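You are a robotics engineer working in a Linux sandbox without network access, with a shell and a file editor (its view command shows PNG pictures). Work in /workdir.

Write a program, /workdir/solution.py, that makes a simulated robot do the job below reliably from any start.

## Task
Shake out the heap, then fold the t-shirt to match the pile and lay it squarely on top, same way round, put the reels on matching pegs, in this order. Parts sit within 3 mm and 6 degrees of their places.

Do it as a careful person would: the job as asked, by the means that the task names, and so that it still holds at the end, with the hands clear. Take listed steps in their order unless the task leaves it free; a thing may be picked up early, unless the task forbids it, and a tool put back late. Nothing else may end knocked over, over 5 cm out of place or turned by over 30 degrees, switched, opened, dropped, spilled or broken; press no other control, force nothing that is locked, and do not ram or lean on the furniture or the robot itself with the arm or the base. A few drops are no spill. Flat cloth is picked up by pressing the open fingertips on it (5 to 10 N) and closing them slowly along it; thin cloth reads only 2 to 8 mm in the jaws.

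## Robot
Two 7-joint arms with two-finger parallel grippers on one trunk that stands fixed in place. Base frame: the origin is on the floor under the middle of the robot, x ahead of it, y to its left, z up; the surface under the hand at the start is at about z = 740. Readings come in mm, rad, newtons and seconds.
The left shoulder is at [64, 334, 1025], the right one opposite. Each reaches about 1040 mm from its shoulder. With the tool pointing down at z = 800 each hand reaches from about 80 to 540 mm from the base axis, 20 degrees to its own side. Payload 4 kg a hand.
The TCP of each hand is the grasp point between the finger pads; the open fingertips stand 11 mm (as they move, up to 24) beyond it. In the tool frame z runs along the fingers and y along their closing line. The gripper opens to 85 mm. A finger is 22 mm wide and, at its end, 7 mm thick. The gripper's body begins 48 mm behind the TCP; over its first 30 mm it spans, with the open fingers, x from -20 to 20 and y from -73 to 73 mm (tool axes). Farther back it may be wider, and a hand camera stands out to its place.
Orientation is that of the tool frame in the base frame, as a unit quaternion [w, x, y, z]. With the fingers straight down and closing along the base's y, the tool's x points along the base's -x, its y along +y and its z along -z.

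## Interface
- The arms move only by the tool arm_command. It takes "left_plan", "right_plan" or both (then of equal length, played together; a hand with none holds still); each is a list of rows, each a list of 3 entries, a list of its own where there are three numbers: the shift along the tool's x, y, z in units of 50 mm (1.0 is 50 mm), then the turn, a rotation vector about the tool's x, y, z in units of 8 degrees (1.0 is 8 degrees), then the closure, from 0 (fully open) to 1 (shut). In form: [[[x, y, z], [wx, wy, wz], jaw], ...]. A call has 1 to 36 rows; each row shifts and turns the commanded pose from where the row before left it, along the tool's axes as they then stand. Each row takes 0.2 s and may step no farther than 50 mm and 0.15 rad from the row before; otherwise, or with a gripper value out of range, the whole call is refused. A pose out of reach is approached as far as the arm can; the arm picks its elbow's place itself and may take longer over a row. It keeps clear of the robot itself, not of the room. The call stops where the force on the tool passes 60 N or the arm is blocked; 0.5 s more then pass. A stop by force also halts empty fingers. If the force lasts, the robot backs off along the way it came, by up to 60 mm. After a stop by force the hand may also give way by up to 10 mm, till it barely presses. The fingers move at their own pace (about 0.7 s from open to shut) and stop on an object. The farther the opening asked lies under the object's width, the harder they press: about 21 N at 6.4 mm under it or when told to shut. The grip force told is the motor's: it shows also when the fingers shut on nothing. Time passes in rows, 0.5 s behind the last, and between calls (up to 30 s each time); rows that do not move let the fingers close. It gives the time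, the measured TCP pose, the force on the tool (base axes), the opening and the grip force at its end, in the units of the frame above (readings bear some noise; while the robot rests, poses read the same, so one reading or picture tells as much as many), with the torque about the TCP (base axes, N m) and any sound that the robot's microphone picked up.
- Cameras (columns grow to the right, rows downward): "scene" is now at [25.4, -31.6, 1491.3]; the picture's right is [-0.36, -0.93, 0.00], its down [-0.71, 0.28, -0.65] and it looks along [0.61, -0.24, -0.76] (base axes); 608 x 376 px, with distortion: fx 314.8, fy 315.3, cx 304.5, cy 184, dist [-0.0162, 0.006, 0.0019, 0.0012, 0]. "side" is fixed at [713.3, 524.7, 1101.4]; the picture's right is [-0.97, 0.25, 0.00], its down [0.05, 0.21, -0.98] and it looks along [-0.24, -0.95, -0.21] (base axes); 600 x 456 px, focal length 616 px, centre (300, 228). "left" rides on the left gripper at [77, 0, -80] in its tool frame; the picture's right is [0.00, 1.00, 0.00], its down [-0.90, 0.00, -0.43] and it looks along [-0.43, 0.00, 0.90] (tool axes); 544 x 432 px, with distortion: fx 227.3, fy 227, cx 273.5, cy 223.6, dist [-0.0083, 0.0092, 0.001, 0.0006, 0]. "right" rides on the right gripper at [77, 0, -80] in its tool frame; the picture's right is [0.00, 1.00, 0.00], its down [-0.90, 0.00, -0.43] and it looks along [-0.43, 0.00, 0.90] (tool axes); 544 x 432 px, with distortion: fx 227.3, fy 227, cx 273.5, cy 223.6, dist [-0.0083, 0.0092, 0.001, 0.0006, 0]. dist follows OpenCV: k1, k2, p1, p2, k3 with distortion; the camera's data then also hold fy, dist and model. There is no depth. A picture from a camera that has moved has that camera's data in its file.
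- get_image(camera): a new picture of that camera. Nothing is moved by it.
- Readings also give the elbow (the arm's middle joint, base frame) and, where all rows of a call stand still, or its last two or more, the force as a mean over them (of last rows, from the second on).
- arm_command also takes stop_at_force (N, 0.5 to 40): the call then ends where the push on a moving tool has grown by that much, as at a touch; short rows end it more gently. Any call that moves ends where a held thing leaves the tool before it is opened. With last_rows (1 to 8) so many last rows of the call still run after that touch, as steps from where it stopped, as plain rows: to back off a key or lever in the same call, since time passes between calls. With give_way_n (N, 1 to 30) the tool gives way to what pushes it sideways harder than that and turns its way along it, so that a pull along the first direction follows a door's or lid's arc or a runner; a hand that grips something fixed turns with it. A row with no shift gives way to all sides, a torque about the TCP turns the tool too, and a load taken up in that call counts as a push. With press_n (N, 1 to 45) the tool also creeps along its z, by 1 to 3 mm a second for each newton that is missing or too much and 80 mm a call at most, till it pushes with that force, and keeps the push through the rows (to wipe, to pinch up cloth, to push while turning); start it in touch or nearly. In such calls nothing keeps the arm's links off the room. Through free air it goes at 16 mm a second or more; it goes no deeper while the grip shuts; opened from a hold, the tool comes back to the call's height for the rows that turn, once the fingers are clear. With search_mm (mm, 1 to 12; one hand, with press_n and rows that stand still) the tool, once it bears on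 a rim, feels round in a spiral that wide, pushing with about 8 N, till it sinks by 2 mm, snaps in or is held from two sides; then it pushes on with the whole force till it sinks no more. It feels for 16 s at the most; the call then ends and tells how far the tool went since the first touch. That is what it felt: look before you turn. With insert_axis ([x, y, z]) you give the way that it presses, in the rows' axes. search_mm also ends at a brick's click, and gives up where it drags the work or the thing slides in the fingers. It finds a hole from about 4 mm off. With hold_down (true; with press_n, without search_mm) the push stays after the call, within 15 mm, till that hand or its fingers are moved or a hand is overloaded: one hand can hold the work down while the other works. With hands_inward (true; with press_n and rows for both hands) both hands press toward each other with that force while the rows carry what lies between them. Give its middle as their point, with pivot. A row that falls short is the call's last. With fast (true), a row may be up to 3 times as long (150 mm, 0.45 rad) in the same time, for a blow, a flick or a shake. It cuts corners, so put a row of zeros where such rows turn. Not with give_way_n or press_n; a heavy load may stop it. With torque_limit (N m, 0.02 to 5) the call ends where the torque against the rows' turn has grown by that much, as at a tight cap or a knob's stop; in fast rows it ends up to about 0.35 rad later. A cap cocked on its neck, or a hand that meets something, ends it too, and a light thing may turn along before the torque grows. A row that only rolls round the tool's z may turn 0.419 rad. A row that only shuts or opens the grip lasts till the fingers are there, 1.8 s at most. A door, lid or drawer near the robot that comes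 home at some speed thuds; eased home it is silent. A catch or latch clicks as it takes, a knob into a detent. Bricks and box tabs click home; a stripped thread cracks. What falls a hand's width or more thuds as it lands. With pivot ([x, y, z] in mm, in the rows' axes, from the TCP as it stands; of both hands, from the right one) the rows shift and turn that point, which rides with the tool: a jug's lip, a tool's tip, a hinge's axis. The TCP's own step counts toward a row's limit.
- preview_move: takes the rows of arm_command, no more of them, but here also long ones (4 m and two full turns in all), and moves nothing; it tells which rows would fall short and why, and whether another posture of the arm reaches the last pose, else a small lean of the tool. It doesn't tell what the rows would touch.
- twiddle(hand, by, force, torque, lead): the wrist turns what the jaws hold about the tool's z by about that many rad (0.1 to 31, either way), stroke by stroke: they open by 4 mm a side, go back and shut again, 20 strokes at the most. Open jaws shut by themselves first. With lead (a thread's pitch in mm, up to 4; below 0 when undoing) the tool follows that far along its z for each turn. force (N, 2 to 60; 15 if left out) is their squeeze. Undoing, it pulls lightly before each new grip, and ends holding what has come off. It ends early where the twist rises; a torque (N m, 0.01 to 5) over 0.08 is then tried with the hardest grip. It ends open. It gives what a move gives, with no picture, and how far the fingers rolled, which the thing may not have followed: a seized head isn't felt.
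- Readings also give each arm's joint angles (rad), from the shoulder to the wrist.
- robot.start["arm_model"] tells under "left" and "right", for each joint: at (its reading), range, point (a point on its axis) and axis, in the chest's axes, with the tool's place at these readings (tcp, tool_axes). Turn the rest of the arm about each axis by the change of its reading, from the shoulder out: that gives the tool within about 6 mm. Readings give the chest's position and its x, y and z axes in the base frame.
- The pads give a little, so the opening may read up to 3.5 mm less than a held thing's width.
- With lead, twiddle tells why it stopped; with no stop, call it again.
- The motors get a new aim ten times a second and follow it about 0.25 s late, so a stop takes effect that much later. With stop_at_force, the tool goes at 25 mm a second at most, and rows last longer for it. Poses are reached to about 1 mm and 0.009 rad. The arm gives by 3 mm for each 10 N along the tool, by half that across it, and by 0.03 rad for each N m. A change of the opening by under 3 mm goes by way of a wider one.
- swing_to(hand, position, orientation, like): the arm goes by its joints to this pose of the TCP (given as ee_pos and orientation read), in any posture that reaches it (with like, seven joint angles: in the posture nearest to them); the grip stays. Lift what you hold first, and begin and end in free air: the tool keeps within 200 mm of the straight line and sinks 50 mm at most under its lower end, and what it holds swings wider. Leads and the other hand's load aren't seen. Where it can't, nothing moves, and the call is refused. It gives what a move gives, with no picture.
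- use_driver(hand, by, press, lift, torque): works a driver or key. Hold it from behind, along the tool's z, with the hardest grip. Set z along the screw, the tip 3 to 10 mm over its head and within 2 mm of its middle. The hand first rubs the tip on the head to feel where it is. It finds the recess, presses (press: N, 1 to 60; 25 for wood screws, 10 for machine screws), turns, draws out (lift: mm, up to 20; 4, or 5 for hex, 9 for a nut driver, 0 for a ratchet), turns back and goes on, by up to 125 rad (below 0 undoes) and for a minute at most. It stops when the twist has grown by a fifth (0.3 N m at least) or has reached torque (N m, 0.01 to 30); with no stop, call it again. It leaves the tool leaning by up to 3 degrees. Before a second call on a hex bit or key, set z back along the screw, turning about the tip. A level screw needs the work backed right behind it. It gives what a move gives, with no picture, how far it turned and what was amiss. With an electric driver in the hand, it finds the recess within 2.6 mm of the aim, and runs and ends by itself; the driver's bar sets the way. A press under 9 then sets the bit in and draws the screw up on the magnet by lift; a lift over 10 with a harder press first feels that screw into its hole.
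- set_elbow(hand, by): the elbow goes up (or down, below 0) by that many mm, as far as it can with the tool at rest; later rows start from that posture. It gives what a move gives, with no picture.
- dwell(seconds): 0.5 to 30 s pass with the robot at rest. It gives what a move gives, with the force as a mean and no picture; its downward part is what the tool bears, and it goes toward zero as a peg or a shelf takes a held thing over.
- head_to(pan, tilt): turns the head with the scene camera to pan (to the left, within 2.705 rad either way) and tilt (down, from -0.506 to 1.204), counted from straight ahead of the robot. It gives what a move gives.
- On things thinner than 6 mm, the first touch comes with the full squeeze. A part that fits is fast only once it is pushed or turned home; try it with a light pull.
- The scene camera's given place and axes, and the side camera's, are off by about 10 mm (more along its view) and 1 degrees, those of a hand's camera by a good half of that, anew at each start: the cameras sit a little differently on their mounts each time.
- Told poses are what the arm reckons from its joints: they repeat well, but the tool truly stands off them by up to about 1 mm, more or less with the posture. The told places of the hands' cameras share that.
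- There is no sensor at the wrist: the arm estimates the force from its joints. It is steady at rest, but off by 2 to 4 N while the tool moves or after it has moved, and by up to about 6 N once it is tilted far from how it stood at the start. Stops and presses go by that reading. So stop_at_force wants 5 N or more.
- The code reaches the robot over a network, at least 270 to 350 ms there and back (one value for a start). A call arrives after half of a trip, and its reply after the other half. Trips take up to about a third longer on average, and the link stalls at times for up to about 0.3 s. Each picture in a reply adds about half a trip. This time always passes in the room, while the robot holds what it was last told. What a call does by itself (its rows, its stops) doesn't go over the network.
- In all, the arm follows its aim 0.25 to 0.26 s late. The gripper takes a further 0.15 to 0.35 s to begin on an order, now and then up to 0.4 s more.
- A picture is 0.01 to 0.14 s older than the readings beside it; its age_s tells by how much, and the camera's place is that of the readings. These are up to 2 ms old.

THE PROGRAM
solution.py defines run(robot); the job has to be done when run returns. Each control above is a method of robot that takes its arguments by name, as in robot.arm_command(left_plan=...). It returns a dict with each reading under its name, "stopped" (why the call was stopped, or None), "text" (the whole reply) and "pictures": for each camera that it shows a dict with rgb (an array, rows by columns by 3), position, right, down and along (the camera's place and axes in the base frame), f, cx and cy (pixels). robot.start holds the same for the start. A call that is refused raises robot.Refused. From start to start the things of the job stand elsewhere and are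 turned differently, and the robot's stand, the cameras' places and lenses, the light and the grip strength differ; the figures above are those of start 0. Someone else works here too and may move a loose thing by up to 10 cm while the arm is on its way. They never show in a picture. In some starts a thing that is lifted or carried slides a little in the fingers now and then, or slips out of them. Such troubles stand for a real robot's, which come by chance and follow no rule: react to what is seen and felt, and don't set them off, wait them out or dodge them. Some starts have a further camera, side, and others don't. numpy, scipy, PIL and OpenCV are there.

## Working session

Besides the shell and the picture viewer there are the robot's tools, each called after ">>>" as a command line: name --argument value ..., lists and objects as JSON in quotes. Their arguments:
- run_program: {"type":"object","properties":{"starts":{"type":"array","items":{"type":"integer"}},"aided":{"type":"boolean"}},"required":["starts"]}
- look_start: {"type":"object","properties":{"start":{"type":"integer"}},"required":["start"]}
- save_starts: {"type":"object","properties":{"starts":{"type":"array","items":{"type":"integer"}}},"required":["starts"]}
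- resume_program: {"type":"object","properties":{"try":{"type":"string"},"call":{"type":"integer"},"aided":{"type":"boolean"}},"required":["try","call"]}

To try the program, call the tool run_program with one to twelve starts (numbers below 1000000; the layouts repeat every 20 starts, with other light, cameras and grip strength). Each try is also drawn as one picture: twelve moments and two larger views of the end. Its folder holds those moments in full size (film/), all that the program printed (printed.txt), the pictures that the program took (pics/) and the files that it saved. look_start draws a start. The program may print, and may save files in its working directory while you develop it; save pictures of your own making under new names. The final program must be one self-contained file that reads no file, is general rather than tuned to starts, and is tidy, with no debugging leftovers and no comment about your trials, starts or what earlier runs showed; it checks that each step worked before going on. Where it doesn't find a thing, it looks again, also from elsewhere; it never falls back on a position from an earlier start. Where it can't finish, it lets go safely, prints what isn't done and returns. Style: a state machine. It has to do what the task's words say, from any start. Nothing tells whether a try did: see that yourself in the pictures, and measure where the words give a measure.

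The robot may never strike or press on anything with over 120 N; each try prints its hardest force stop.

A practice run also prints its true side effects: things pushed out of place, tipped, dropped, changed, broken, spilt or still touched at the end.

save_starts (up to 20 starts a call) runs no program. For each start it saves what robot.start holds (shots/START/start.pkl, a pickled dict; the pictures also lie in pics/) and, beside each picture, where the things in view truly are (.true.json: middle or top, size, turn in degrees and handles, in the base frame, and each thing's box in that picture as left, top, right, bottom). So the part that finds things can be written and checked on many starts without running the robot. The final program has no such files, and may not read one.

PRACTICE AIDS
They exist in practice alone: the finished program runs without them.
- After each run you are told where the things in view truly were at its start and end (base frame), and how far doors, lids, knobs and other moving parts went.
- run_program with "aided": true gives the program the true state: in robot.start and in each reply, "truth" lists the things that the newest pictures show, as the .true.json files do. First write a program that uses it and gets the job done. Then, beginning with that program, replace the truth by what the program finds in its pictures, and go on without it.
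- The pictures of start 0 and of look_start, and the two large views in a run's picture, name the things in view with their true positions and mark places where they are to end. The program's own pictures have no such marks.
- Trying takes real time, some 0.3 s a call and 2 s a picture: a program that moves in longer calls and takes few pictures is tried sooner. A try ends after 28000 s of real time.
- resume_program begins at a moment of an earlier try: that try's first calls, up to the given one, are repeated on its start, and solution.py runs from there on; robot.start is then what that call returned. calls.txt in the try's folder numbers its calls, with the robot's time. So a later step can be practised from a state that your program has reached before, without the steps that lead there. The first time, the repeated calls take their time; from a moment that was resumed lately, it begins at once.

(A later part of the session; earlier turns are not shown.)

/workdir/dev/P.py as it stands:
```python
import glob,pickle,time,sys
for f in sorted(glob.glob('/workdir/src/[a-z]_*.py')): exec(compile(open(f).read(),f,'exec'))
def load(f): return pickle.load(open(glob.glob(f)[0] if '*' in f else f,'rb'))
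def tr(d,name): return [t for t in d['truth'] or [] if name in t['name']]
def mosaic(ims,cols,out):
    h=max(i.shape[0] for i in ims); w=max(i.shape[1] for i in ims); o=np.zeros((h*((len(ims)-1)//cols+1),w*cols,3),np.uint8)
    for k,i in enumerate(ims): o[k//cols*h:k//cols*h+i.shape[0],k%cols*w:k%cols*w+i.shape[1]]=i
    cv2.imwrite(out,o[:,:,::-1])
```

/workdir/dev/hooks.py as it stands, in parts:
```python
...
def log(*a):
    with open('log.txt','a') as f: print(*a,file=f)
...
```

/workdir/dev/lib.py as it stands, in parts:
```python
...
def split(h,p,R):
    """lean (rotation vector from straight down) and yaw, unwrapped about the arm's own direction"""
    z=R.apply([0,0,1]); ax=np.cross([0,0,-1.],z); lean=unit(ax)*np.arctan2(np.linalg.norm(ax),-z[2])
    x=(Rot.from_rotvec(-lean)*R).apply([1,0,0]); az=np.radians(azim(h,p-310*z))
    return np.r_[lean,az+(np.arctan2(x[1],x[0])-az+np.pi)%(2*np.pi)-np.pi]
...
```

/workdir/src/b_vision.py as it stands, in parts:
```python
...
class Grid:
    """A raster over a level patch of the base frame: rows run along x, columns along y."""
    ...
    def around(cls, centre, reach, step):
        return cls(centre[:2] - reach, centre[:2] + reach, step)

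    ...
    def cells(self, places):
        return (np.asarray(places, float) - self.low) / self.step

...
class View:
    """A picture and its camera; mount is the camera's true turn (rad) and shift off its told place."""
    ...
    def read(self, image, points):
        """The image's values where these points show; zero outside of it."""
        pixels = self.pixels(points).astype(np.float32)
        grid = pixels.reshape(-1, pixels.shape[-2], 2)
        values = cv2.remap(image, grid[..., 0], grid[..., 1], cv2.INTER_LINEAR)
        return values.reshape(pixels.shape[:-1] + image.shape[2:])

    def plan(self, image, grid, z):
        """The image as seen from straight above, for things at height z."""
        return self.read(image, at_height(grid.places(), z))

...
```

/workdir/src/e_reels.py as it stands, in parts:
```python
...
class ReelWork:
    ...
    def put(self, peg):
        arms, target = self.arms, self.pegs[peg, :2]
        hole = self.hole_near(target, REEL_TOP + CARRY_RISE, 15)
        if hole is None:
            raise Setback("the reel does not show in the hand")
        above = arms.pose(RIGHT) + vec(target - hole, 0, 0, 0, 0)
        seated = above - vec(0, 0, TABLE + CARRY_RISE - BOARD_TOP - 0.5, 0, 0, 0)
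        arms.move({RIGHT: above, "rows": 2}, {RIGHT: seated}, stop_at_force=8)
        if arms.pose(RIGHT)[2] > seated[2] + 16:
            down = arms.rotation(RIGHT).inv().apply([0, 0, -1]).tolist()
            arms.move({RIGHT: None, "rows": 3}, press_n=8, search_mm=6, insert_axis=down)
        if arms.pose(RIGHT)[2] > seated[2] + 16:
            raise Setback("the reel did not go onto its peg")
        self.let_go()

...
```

```bash
cd /workdir; for s in 8 9 10 11 12 14 15 16 17 19; do echo == $s; grep -B3 -E "does not show" runs/009_start$s/log.txt | cut -c1-140 | grep -v SETBACK; done
cat > dev/t.py <<'E'
from P import *
import re
ims=[]
for s in (8,9,10,11,12,14,15,16,17):
    L=open(f'/workdir/runs/009_start{s}/log.txt').read().split('\n')
    for i,l in enumerate(L):
        if 'does not show' in l:
            f=L[i-1].split()[1]; d=load(f'/workdir/runs/009_start{s}/{f}'); im=d['pic']['rgb'][130:400,140:410].copy(); im=cv2.resize(im,None,fx=1.5,fy=1.5,interpolation=cv2.INTER_CUBIC); cv2.putText(im,f'{s} {f}',(3,12),0,0.45,(255,0,0)); ims.append(im); break
mosaic(ims,3,'/workdir/v/a.png')
E
cd dev; python3 t.py
```

```text
== 8
#31 t=86.0 R130 pick<<module> r:820,-474,831 w11.5 F0,-1,0 e-2  
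  held []
#32 p14_right_put.pkl
--
#75 t=177.0 R279 pick<<module> r:770,-475,831 w32.8 F1,0,1 e-1  
  held [('gre', [771.0, -477.0, 816.0], 0)]
#76 p27_right_put.pkl
== 9
#58 t=143.1 R241 pick<<module> r:769,-474,830 w32.9 F-1,1,1 e-1  
  held [('gre', [769.0, -473.0, 818.0], 0)]
#59 p20_right_put.pkl
== 10
#58 t=138.7 R224 pick<<module> r:769,-474,831 w32.8 F0,1,0 e-0  
  held [('gre', [769.0, -474.0, 817.0], 0)]
#59 p20_right_put.pkl
== 11
#47 t=121.1 R194 pick<<module> r:768,-475,832 w33.6 F-2,2,0 e-0  
  held [('gre', [769.0, -475.0, 816.0], 1)]
#48 p16_right_put.pkl
== 12
#48 t=122.8 R209 pick<<module> r:768,-475,832 w34.1 F0,0,-2 e-0  
  held [('gre', [771.0, -477.0, 818.0], 0)]
#49 p16_right_put.pkl
== 14
#59 t=142.4 R232 pick<<module> r:768,-475,833 w33.2 F-2,-2,-1 e5  
  held [('gre', [770.0, -477.0, 818.0], 1)]
#60 p20_right_put.pkl
== 15
#48 t=123.5 R189 pick<<module> r:818,-423,830 w0.0 F-1,1,1 e-8  
  held []
#49 p18_right_put.pkl
== 16
#51 t=126.4 R212 pick<<module> r:769,-474,832 w33.7 F1,-2,-2 e0  
  held [('gre', [771.0, -477.0, 817.0], 0)]
#52 p18_right_put.pkl
== 17
#47 t=122.7 R194 pick<<module> r:768,-474,832 w32.7 F-2,1,1 e-0  
  held [('gre', [770.0, -476.0, 817.0], 1)]
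#48 p16_right_put.pkl
== 19
#47 t=121.4 R200 pick<<module> r:769,-476,829 w34.0 F0,-1,-1 e0  
  held [('gre', [769.0, -476.0, 813.0], 0)]
#48 p16_right_put.pkl
```

View /workdir/v/a.png

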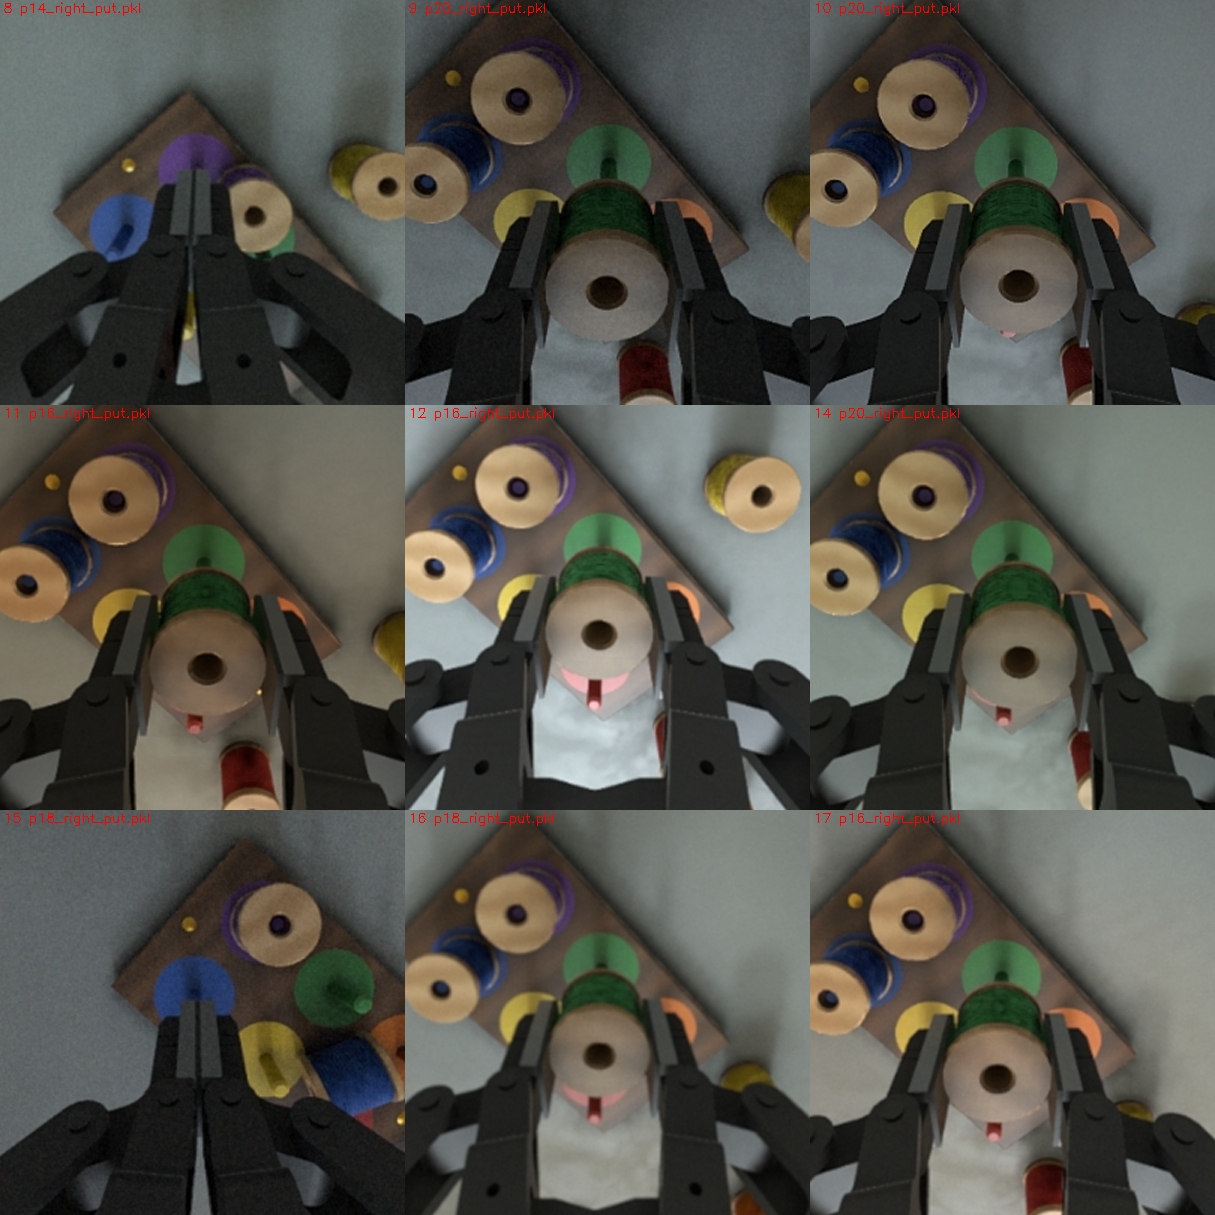

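```bash
cd /workdir; python3 dev/show.py v/a.png ortho:170:800:-420:280:2 4 $(for s in 0 1 2 3 4 5 6 7 8 9 10 11; do ls runs/008_start$s/p*_right_heap.pkl; done); python3 dev/show.py v/b.png ortho:170:800:-420:280:2 4 $(for s in 0 1 2 3 4 5 6 7 8 9 10 11; do ls runs/008_start$s/p*_right_strip1.pkl; done); python3 dev/show.py v/c.png ortho:170:800:-420:280:2 4 $(for s in 0 1 2 3 4 5 6 7 8 9 10 11; do ls runs/008_start$s/p*_right_diag.pkl; done);  python3 dev/show.py v/d.png ortho:170:800:-420:280:2 4 $(ls runs/008_start*/p*_right_hem[01].pkl)
```

```text
(no output)
```

View /workdir/v/a.png

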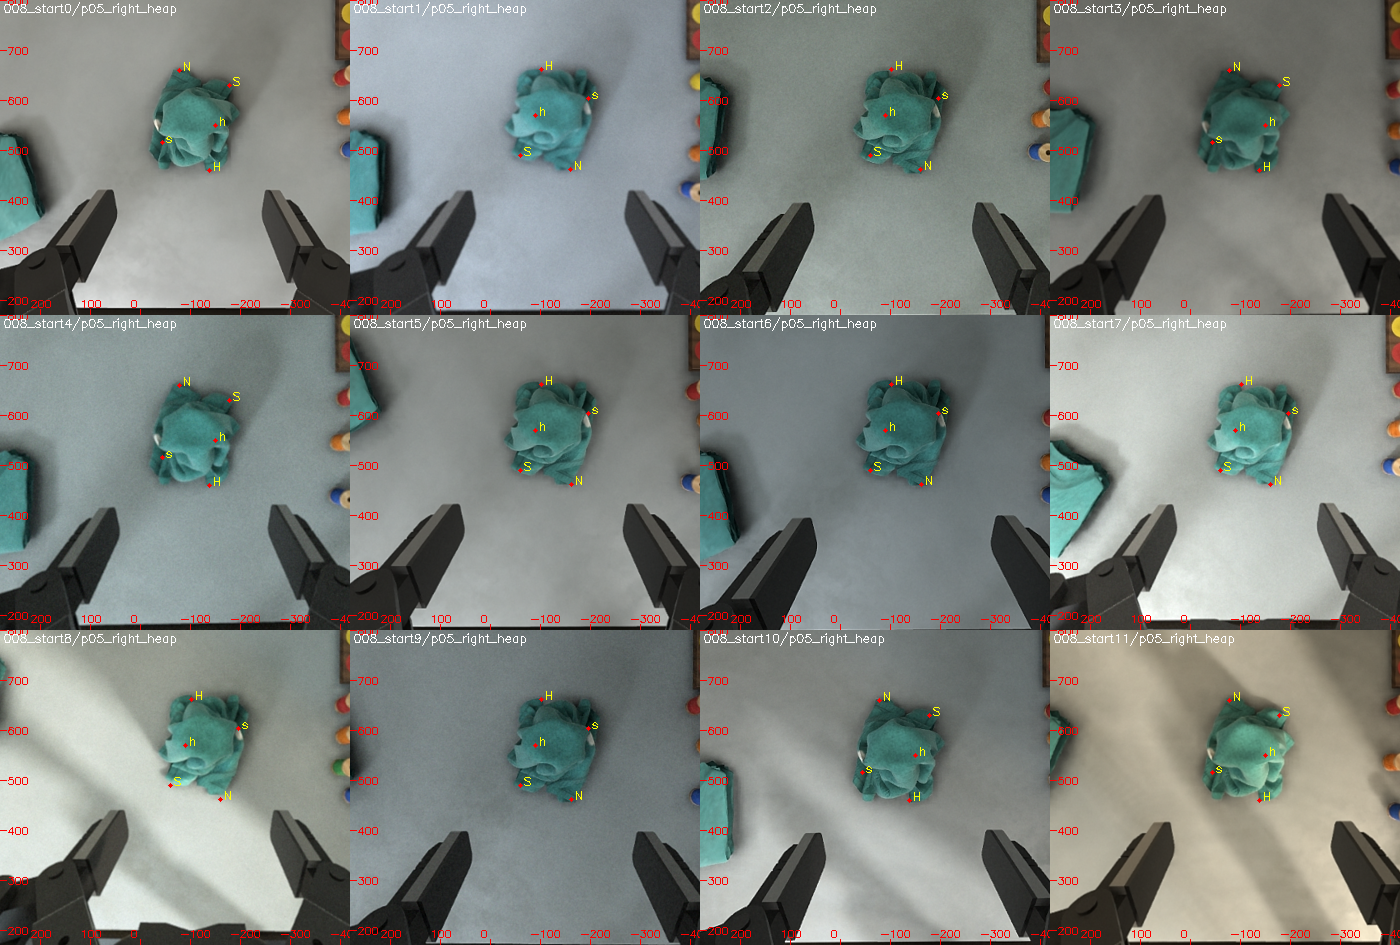

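View /workdir/v/b.png

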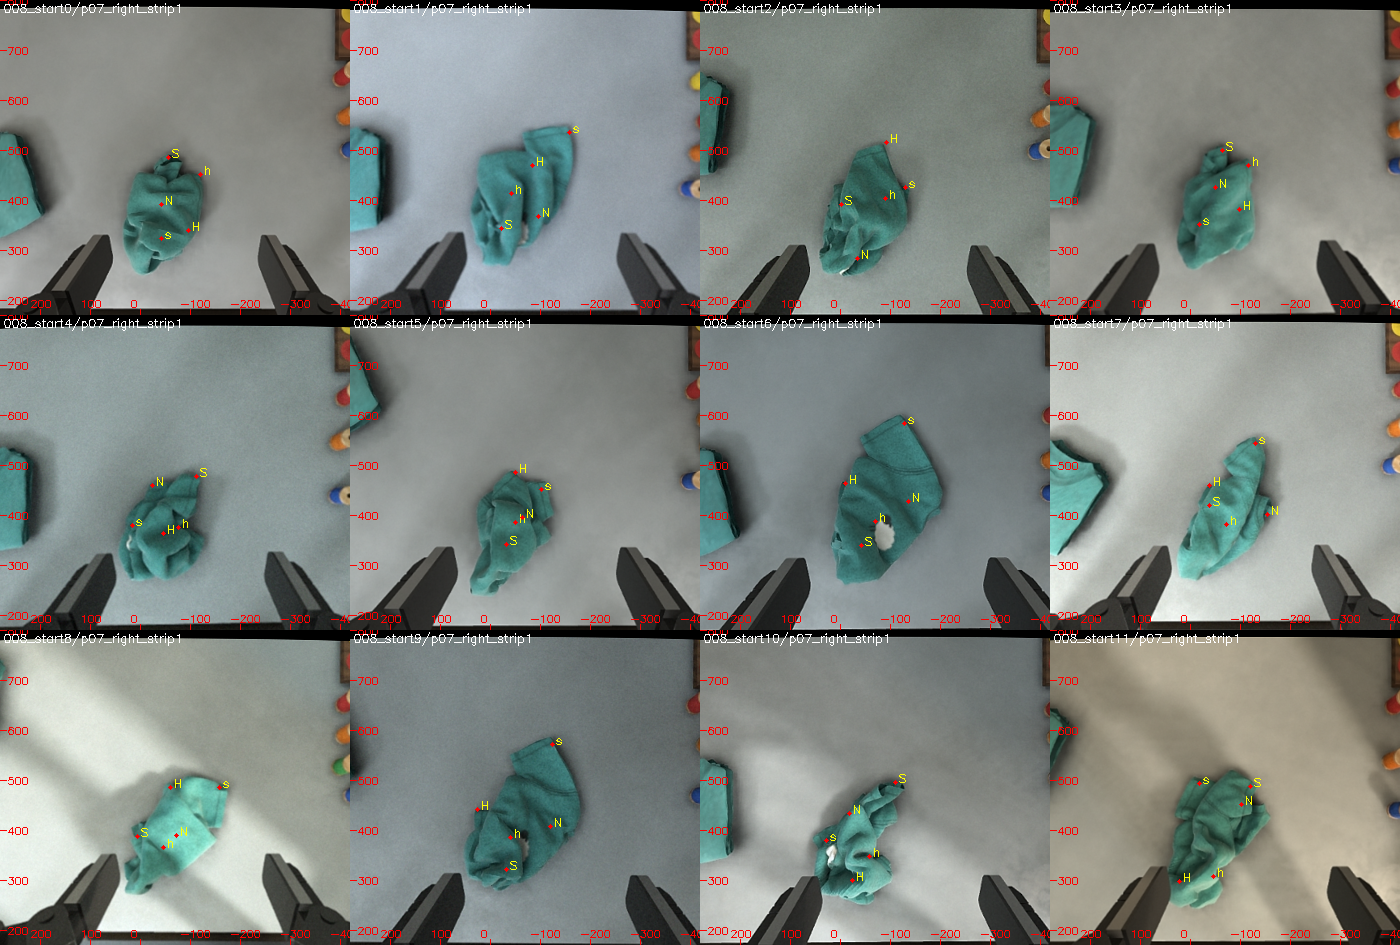

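View /workdir/v/c.png

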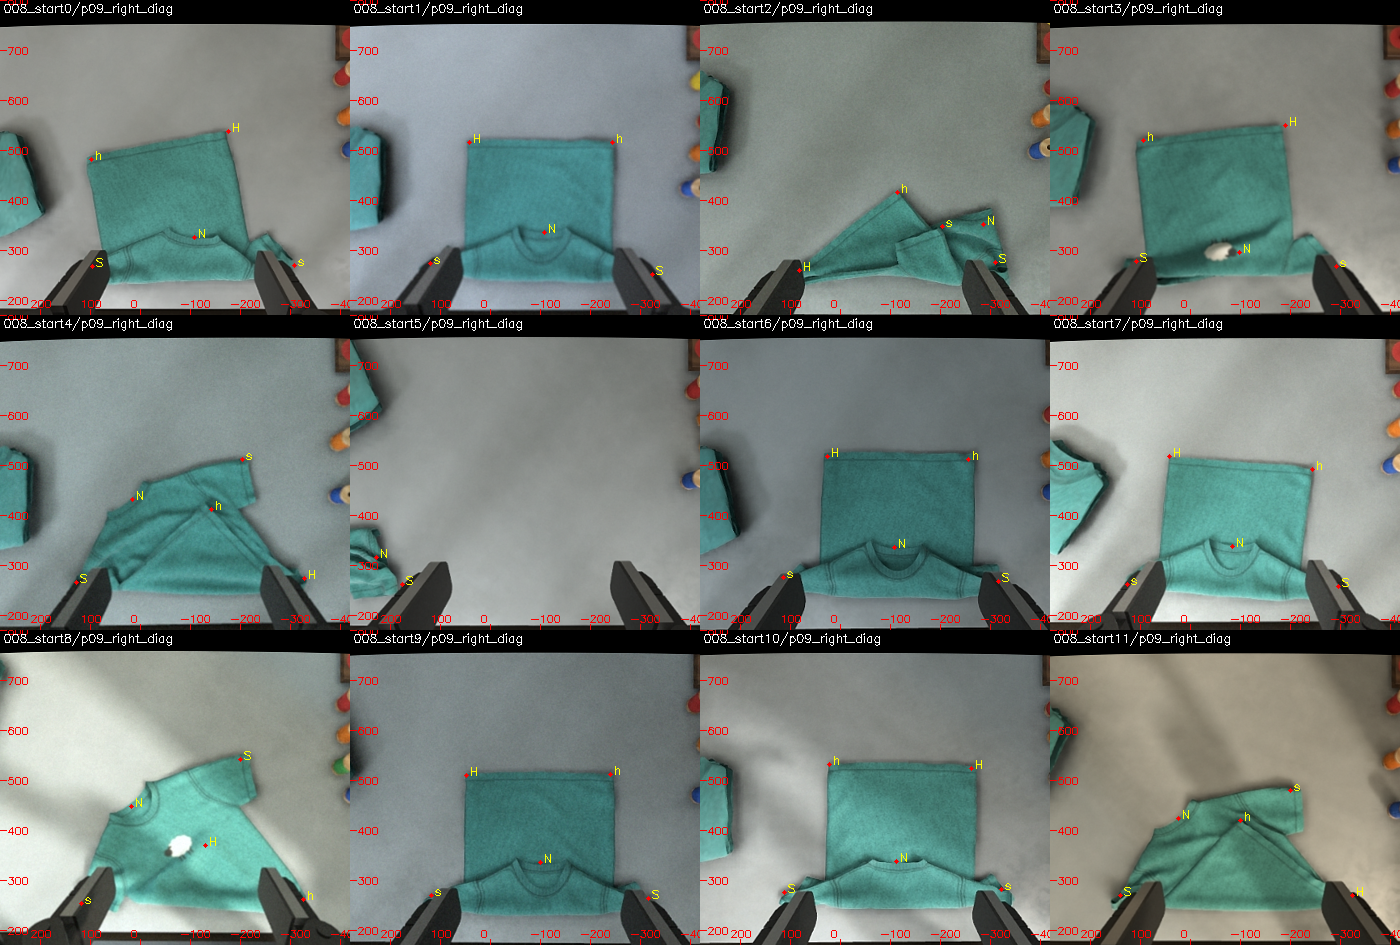

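View /workdir/v/d.png

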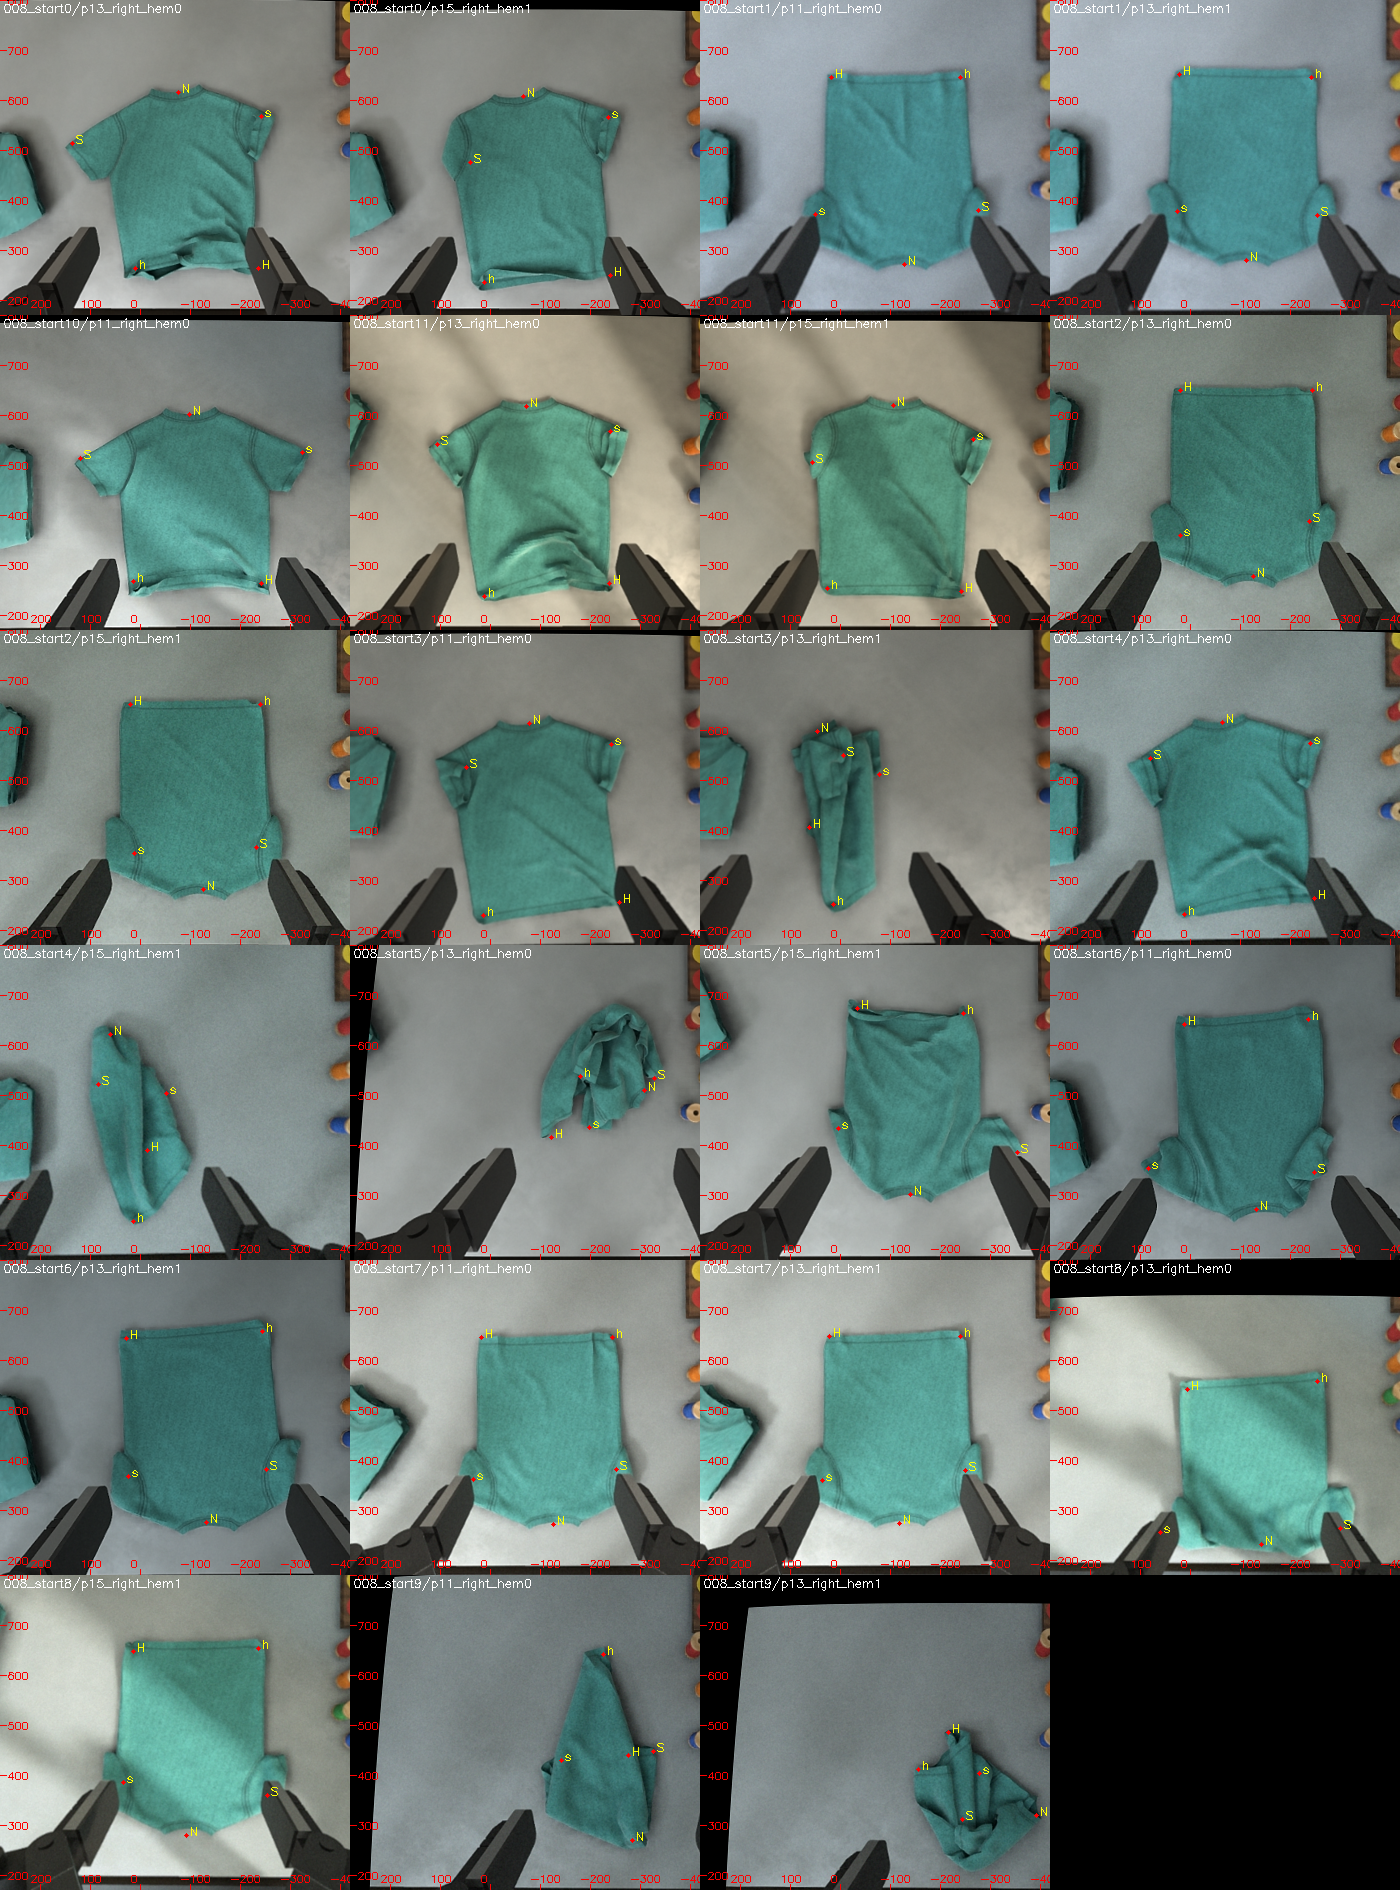

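```bash
cd /workdir; ls runs/008_start10/*.pkl | xargs -n1 basename | tr '\n' ' '; python3 dev/show.py v/a.png crop 4 runs/008_start10/p1[1-9]*.pkl runs/008_start10/p2[0-2]*.pkl; cat > dev/t.py <<'E'
from P import *
M=pickle.load(open('/workdir/dev/mounts.pkl','rb')); print(list(M)[:3])
ims=[]
for s in range(12):
    d=load(f'/workdir/runs/008_start{s}/p*_right_pile.pkl'); v=View(d['pic'],M[f'008_start{s}']); t=max(tr(d,'folded'),key=lambda t:t['centre'][2])
    g=Grid.around(np.array(t['centre']),160,1.0); im=np.ascontiguousarray(v.plan(v.rgb,g,779)[::-1,::-1])
    for c in t['corners']: cv2.circle(im,tuple(int(x) for x in (320-g.cells(c[:2]))[::-1]),2,(255,0,0),-1)
    ims.append(im)
print(t)
mosaic(ims,4,'/workdir/v/b.png')
ims=[cv2.resize(load(f)['pic']['rgb'],None,fx=0.6,fy=0.6) for f in sorted(glob.glob('/workdir/runs/008_start*/p*_scene_hem0hang.pkl'))]
mosaic(ims,4,'/workdir/v/c.png')
E
cd dev; python3 t.py; sed -n '/FLAT/,$p' ../runs/008_start10/log.txt | cut -c1-200 | head -40
```

```text
p01_right_c0.pkl p02_right_c1.pkl p03_right_c2.pkl p04_right_c3.pkl p05_right_heap.pkl p06_right_pile.pkl p07_right_strip1.pkl p08_right_strip2.pkl p09_right_diag.pkl p10_scene_hem0hang.pkl p11_right_hem0.pkl p12_scene_side0held.pkl p13_right_side0.pkl p14_scene_side1held.pkl p15_right_side1.pkl p16_scene_halfheld.pkl p17_right_half.pkl p18_scene_carry.pkl p19_scene_carry2.pkl p20_scene_carry3.pkl p21_left_end.pkl p22_scene_end.pkl ['008_start0', '008_start1', '008_start2']
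FLAT 0.9 444.19140018690143 274.76171494587817 268.57773548825674
side variant 1
plan 0.5 [{'l': [-4, 0, 3], 'r': [0, 0, 3]}, {'l': [6, -35, 3], 'r': [2, -35, 3]}]
#57 t=125.3 R1673 pinch<<module> l:280,-246,781 w36.4 F-2,0,0 r:503,-314,779 w36.4 F-1,1,2  | 266,-242,763 267,13,758 513,120,745 526,-324,746 601,-99,742 o0.9 z765
#58 t=127.3 R1709 pinch<<module> l:280,-246,767 w36.7 F-2,0,1 stopped in row 3 (left hand): F by as much as was asked; the c | 268,-244,759 267,13,758 513,120,745 526,-324,746 601,-99,742 o0.91 z765
#59 t=129.1 R1743 pinch<<module> r:503,-314,766 w36.0 F-1,-1,3 stopped in row 3 (right hand): F by as much as was asked; the  | 268,-244,759 267,13,758 513,120,745 526,-323,748 601,-99,742 o0.9 z765
#60 t=130.9 R1786 pinch<<module> l:280,-246,769 w2.5 F-1,0,2 r:503,-314,767 w2.5 F0,0,3  | 267,-247,761 277,14,758 515,115,746 522,-314,749 599,-109,742 o0.91 z763
#61 t=134.6 R1890 <module><_run_code l:268,-154,772 w2.5 F-1,-3,2 r:490,-62,773 w2.5 F0,-1,-1  | 258,-160,764 274,15,758 515,115,746 510,-72,759 599,-109,742 o0.69 z768
#62 p12_scene_side0held.pkl
#63 t=136.8 R1948 set_opening<release l:268,-154,772 w30.2 F-1,-2,3 r:490,-63,773 w30.2 F0,-2,0  | 257,-171,773 274,17,757 515,116,746 498,-68,770 599,-106,742 o0.7 z774
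#64 t=139.2 R1986 release<<module> l:267,-133,922 w30.2 F0,-2,2 r:488,-41,923 w30.2 F1,-1,-2  | 251,-147,770 273,35,757 512,130,745 496,-35,758 598,-87,742 o0.69 z780
#65 t=142.1 R1990 look<<module> l:331,430,1004 w30.2 F0,0,0  | 251,-147,770 273,35,757 512,130,745 496,-35,758 598,-87,742 o0.69 z780
#66 t=144.2 R1993 look<<module> r:413,-107,1037 w85.3 F-1,-1,-1  | 251,-147,770 273,35,757 512,130,745 496,-35,758 598,-87,742 o0.69 z780
#67 p13_right_side0.pkl
side variant 2
plan 1.8 [{'l': [1, -16, -87], 'r': [0, -8, 93]}, {'l': [-6, 35, -87], 'r': [-2, 45, 93]}]
#68 t=148.4 R2009 pinch<<module> l:292,39,778 w36.4 F0,0,1 r:490,116,780 w36.4 F0,0,1  | 251,-147,770 272,36,753 512,130,745 496,-35,758 598,-87,742 o0.69 z780
#69 t=150.2 R2039 pinch<<module> l:293,39,767 w36.4 F0,-2,1 stopped in row 3 (left hand): F by as much as was asked; the c | 251,-147,770 274,36,742 512,130,745 496,-35,758 598,-87,742 o0.69 z780
#70 t=152.2 R2080 pinch<<module> r:491,115,767 w36.4 F-1,-1,1 stopped in row 3 (right hand): F by as much as was asked; the  | 251,-147,770 274,36,743 514,131,740 496,-35,758 598,-87,742 o0.69 z780
#71 t=154.9 R2135 pinch<<module> l:293,39,768 w3.2 F0,-2,-2 r:490,115,768 w4.0 F-1,0,2  | 250,-149,770 285,36,743 496,130,740 491,-32,758 596,-81,742 o0.68 z780
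#72 t=158.7 R2242 <module><_run_code l:301,-107,779 w3.2 F3,0,-1 r:504,-166,778 w4.0 F-2,1,4  | 249,-149,767 312,-72,782 512,-132,771 492,-70,763 593,-79,742 o0.38 z782
#73 p14_scene_side1held.pkl
#74 t=160.7 R2302 set_opening<release l:301,-106,779 w30.2 F1,0,-2 r:504,-165,778 w29.9 F-1,2,3  | 249,-148,765 317,-66,780 526,-134,769 492,-67,763 594,-79,742 o0.39 z780
#75 t=162.3 R2337 release<<module> l:302,-124,780 w30.2 F0,2,-3 r:501,-169,780 w29.9 F-1,0,0 stopped in row 3 (right hand): the arm was blocked (upper arm on something outside); the c | 249,-148,765 3
#76 t=165.4 R2398 look<<module> l:329,429,1004 w30.2 F1,-2,0  | 249,-148,766 319,-22,755 523,-139,771 492,-66,763 594,-79,742 o0.41 z780
#77 t=168.7 R2445 look<<module> r:413,-107,1038 w85.3 F-1,1,1  | 249,-148,765 319,-22,754 523,-136,770 492,-66,763 594,-79,742 o0.41 z780
#78 p15_right_side1.pkl
plan 7.8 [{'r': [0, 4, -87], 'l': [1, -16, 93]}, {'r': [-7, 0, -87], 'l': [-4, -21, 93]}]
#79 t=173.6 R2455 pinch<<module> l:615,-28,789 w44.3 F-1,-2,0 r:622,-160,790 w44.3 F1,2,0  | 249,-148,765 319,-22,754 523,-136,770 492,-66,763 594,-79,742 o0.41 z780
#80 t=175.9 R2484 pinch<<module> r:622,-161,763 w44.3 F-1,-1,2 stopped in row 3 (right hand): F by as much as was asked; the  | 249,-148,765 319,-22,754 523,-136,770 492,-66,763 594,-79,742 o0.41 z780
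#81 t=178.4 R2519 pinch<<module> l:615,-28,764 w44.3 F1,-2,0 stopped in row 3 (left hand): F by as much as was asked; the c | 249,-148,765 319,-22,754 523,-137,770 493,-66,763 594,-79,742 o0.41 z780
#82 t=180.4 R2546 pinch<<module> l:614,-29,766 w0.0 F0,-2,1 r:621,-160,765 w0.0 F0,-1,3  | 249,-148,765 319,-22,754 523,-136,770 492,-66,763 595,-80,742 o0.41 z780
#83 t=184.0 R2571 <module><_run_code l:269,-43,787 w0.0 F0,-2,1 r:277,-177,788 w0.0 F0,2,2  | 249,-147,762 318,-22,753 523,-136,770 492,-66,763 595,-80,742 o0.41 z780
#84 p16_scene_halfheld.pkl
#85 t=186.2 R2619 set_opening<release l:269,-43,787 w33.8 F0,-1,1 r:277,-177,788 w33.8 F1,2,2  | 246,-148,759 320,-22,754 523,-136,770 492,-66,763 595,-80,742 o0.41 z778
#86 t=188.3 R2666 release<<module> l:244,-44,938 w33.8 F0,-2,-1 r:253,-178,939 w33.8 F0,1,1  | 245,-148,760 310,-12,752 523,-136,770 492,-66,763 595,-80,742 o0.41 z778
#87 t=191.1 R2672 look<<module> l:331,430,1004 w33.8 F1,-1,-1  | 245,-148,760 310,-12,752 523,-136,770 492,-66,763 595,-80,742 o0.41 z778
#88 t=192.9 R2675 look<<module> r:313,-110,967 w85.3 F1,-2,1  | 245,-148,760 310,-12,752 523,-136,770 492,-66,763 595,-80,742 o0.41 z778
#89 p17_right_half.pkl
{'name': 'mended teal t-shirt', 'centre': [421.0, -107.0, 750.0], 'corners': [[248.0, -46.0, 742.0], [232.0, -179.0, 752.0], [609.0, -129.0, 742.0], [599.0, -39.0, 744.0]], 'top_z': 778.0, 'own_cornerTraceback (most recent call last):
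  File "/workdir/dev/t.py", line 7, in <module>
    for c in t['corners']: cv2.circle(im,tuple(int(x) for x in (320-g.cells(c[:2]))[::-1]),2,(255,0,0),-1)
             ~^^^^^^^^^^^
KeyError: 'corners'
```

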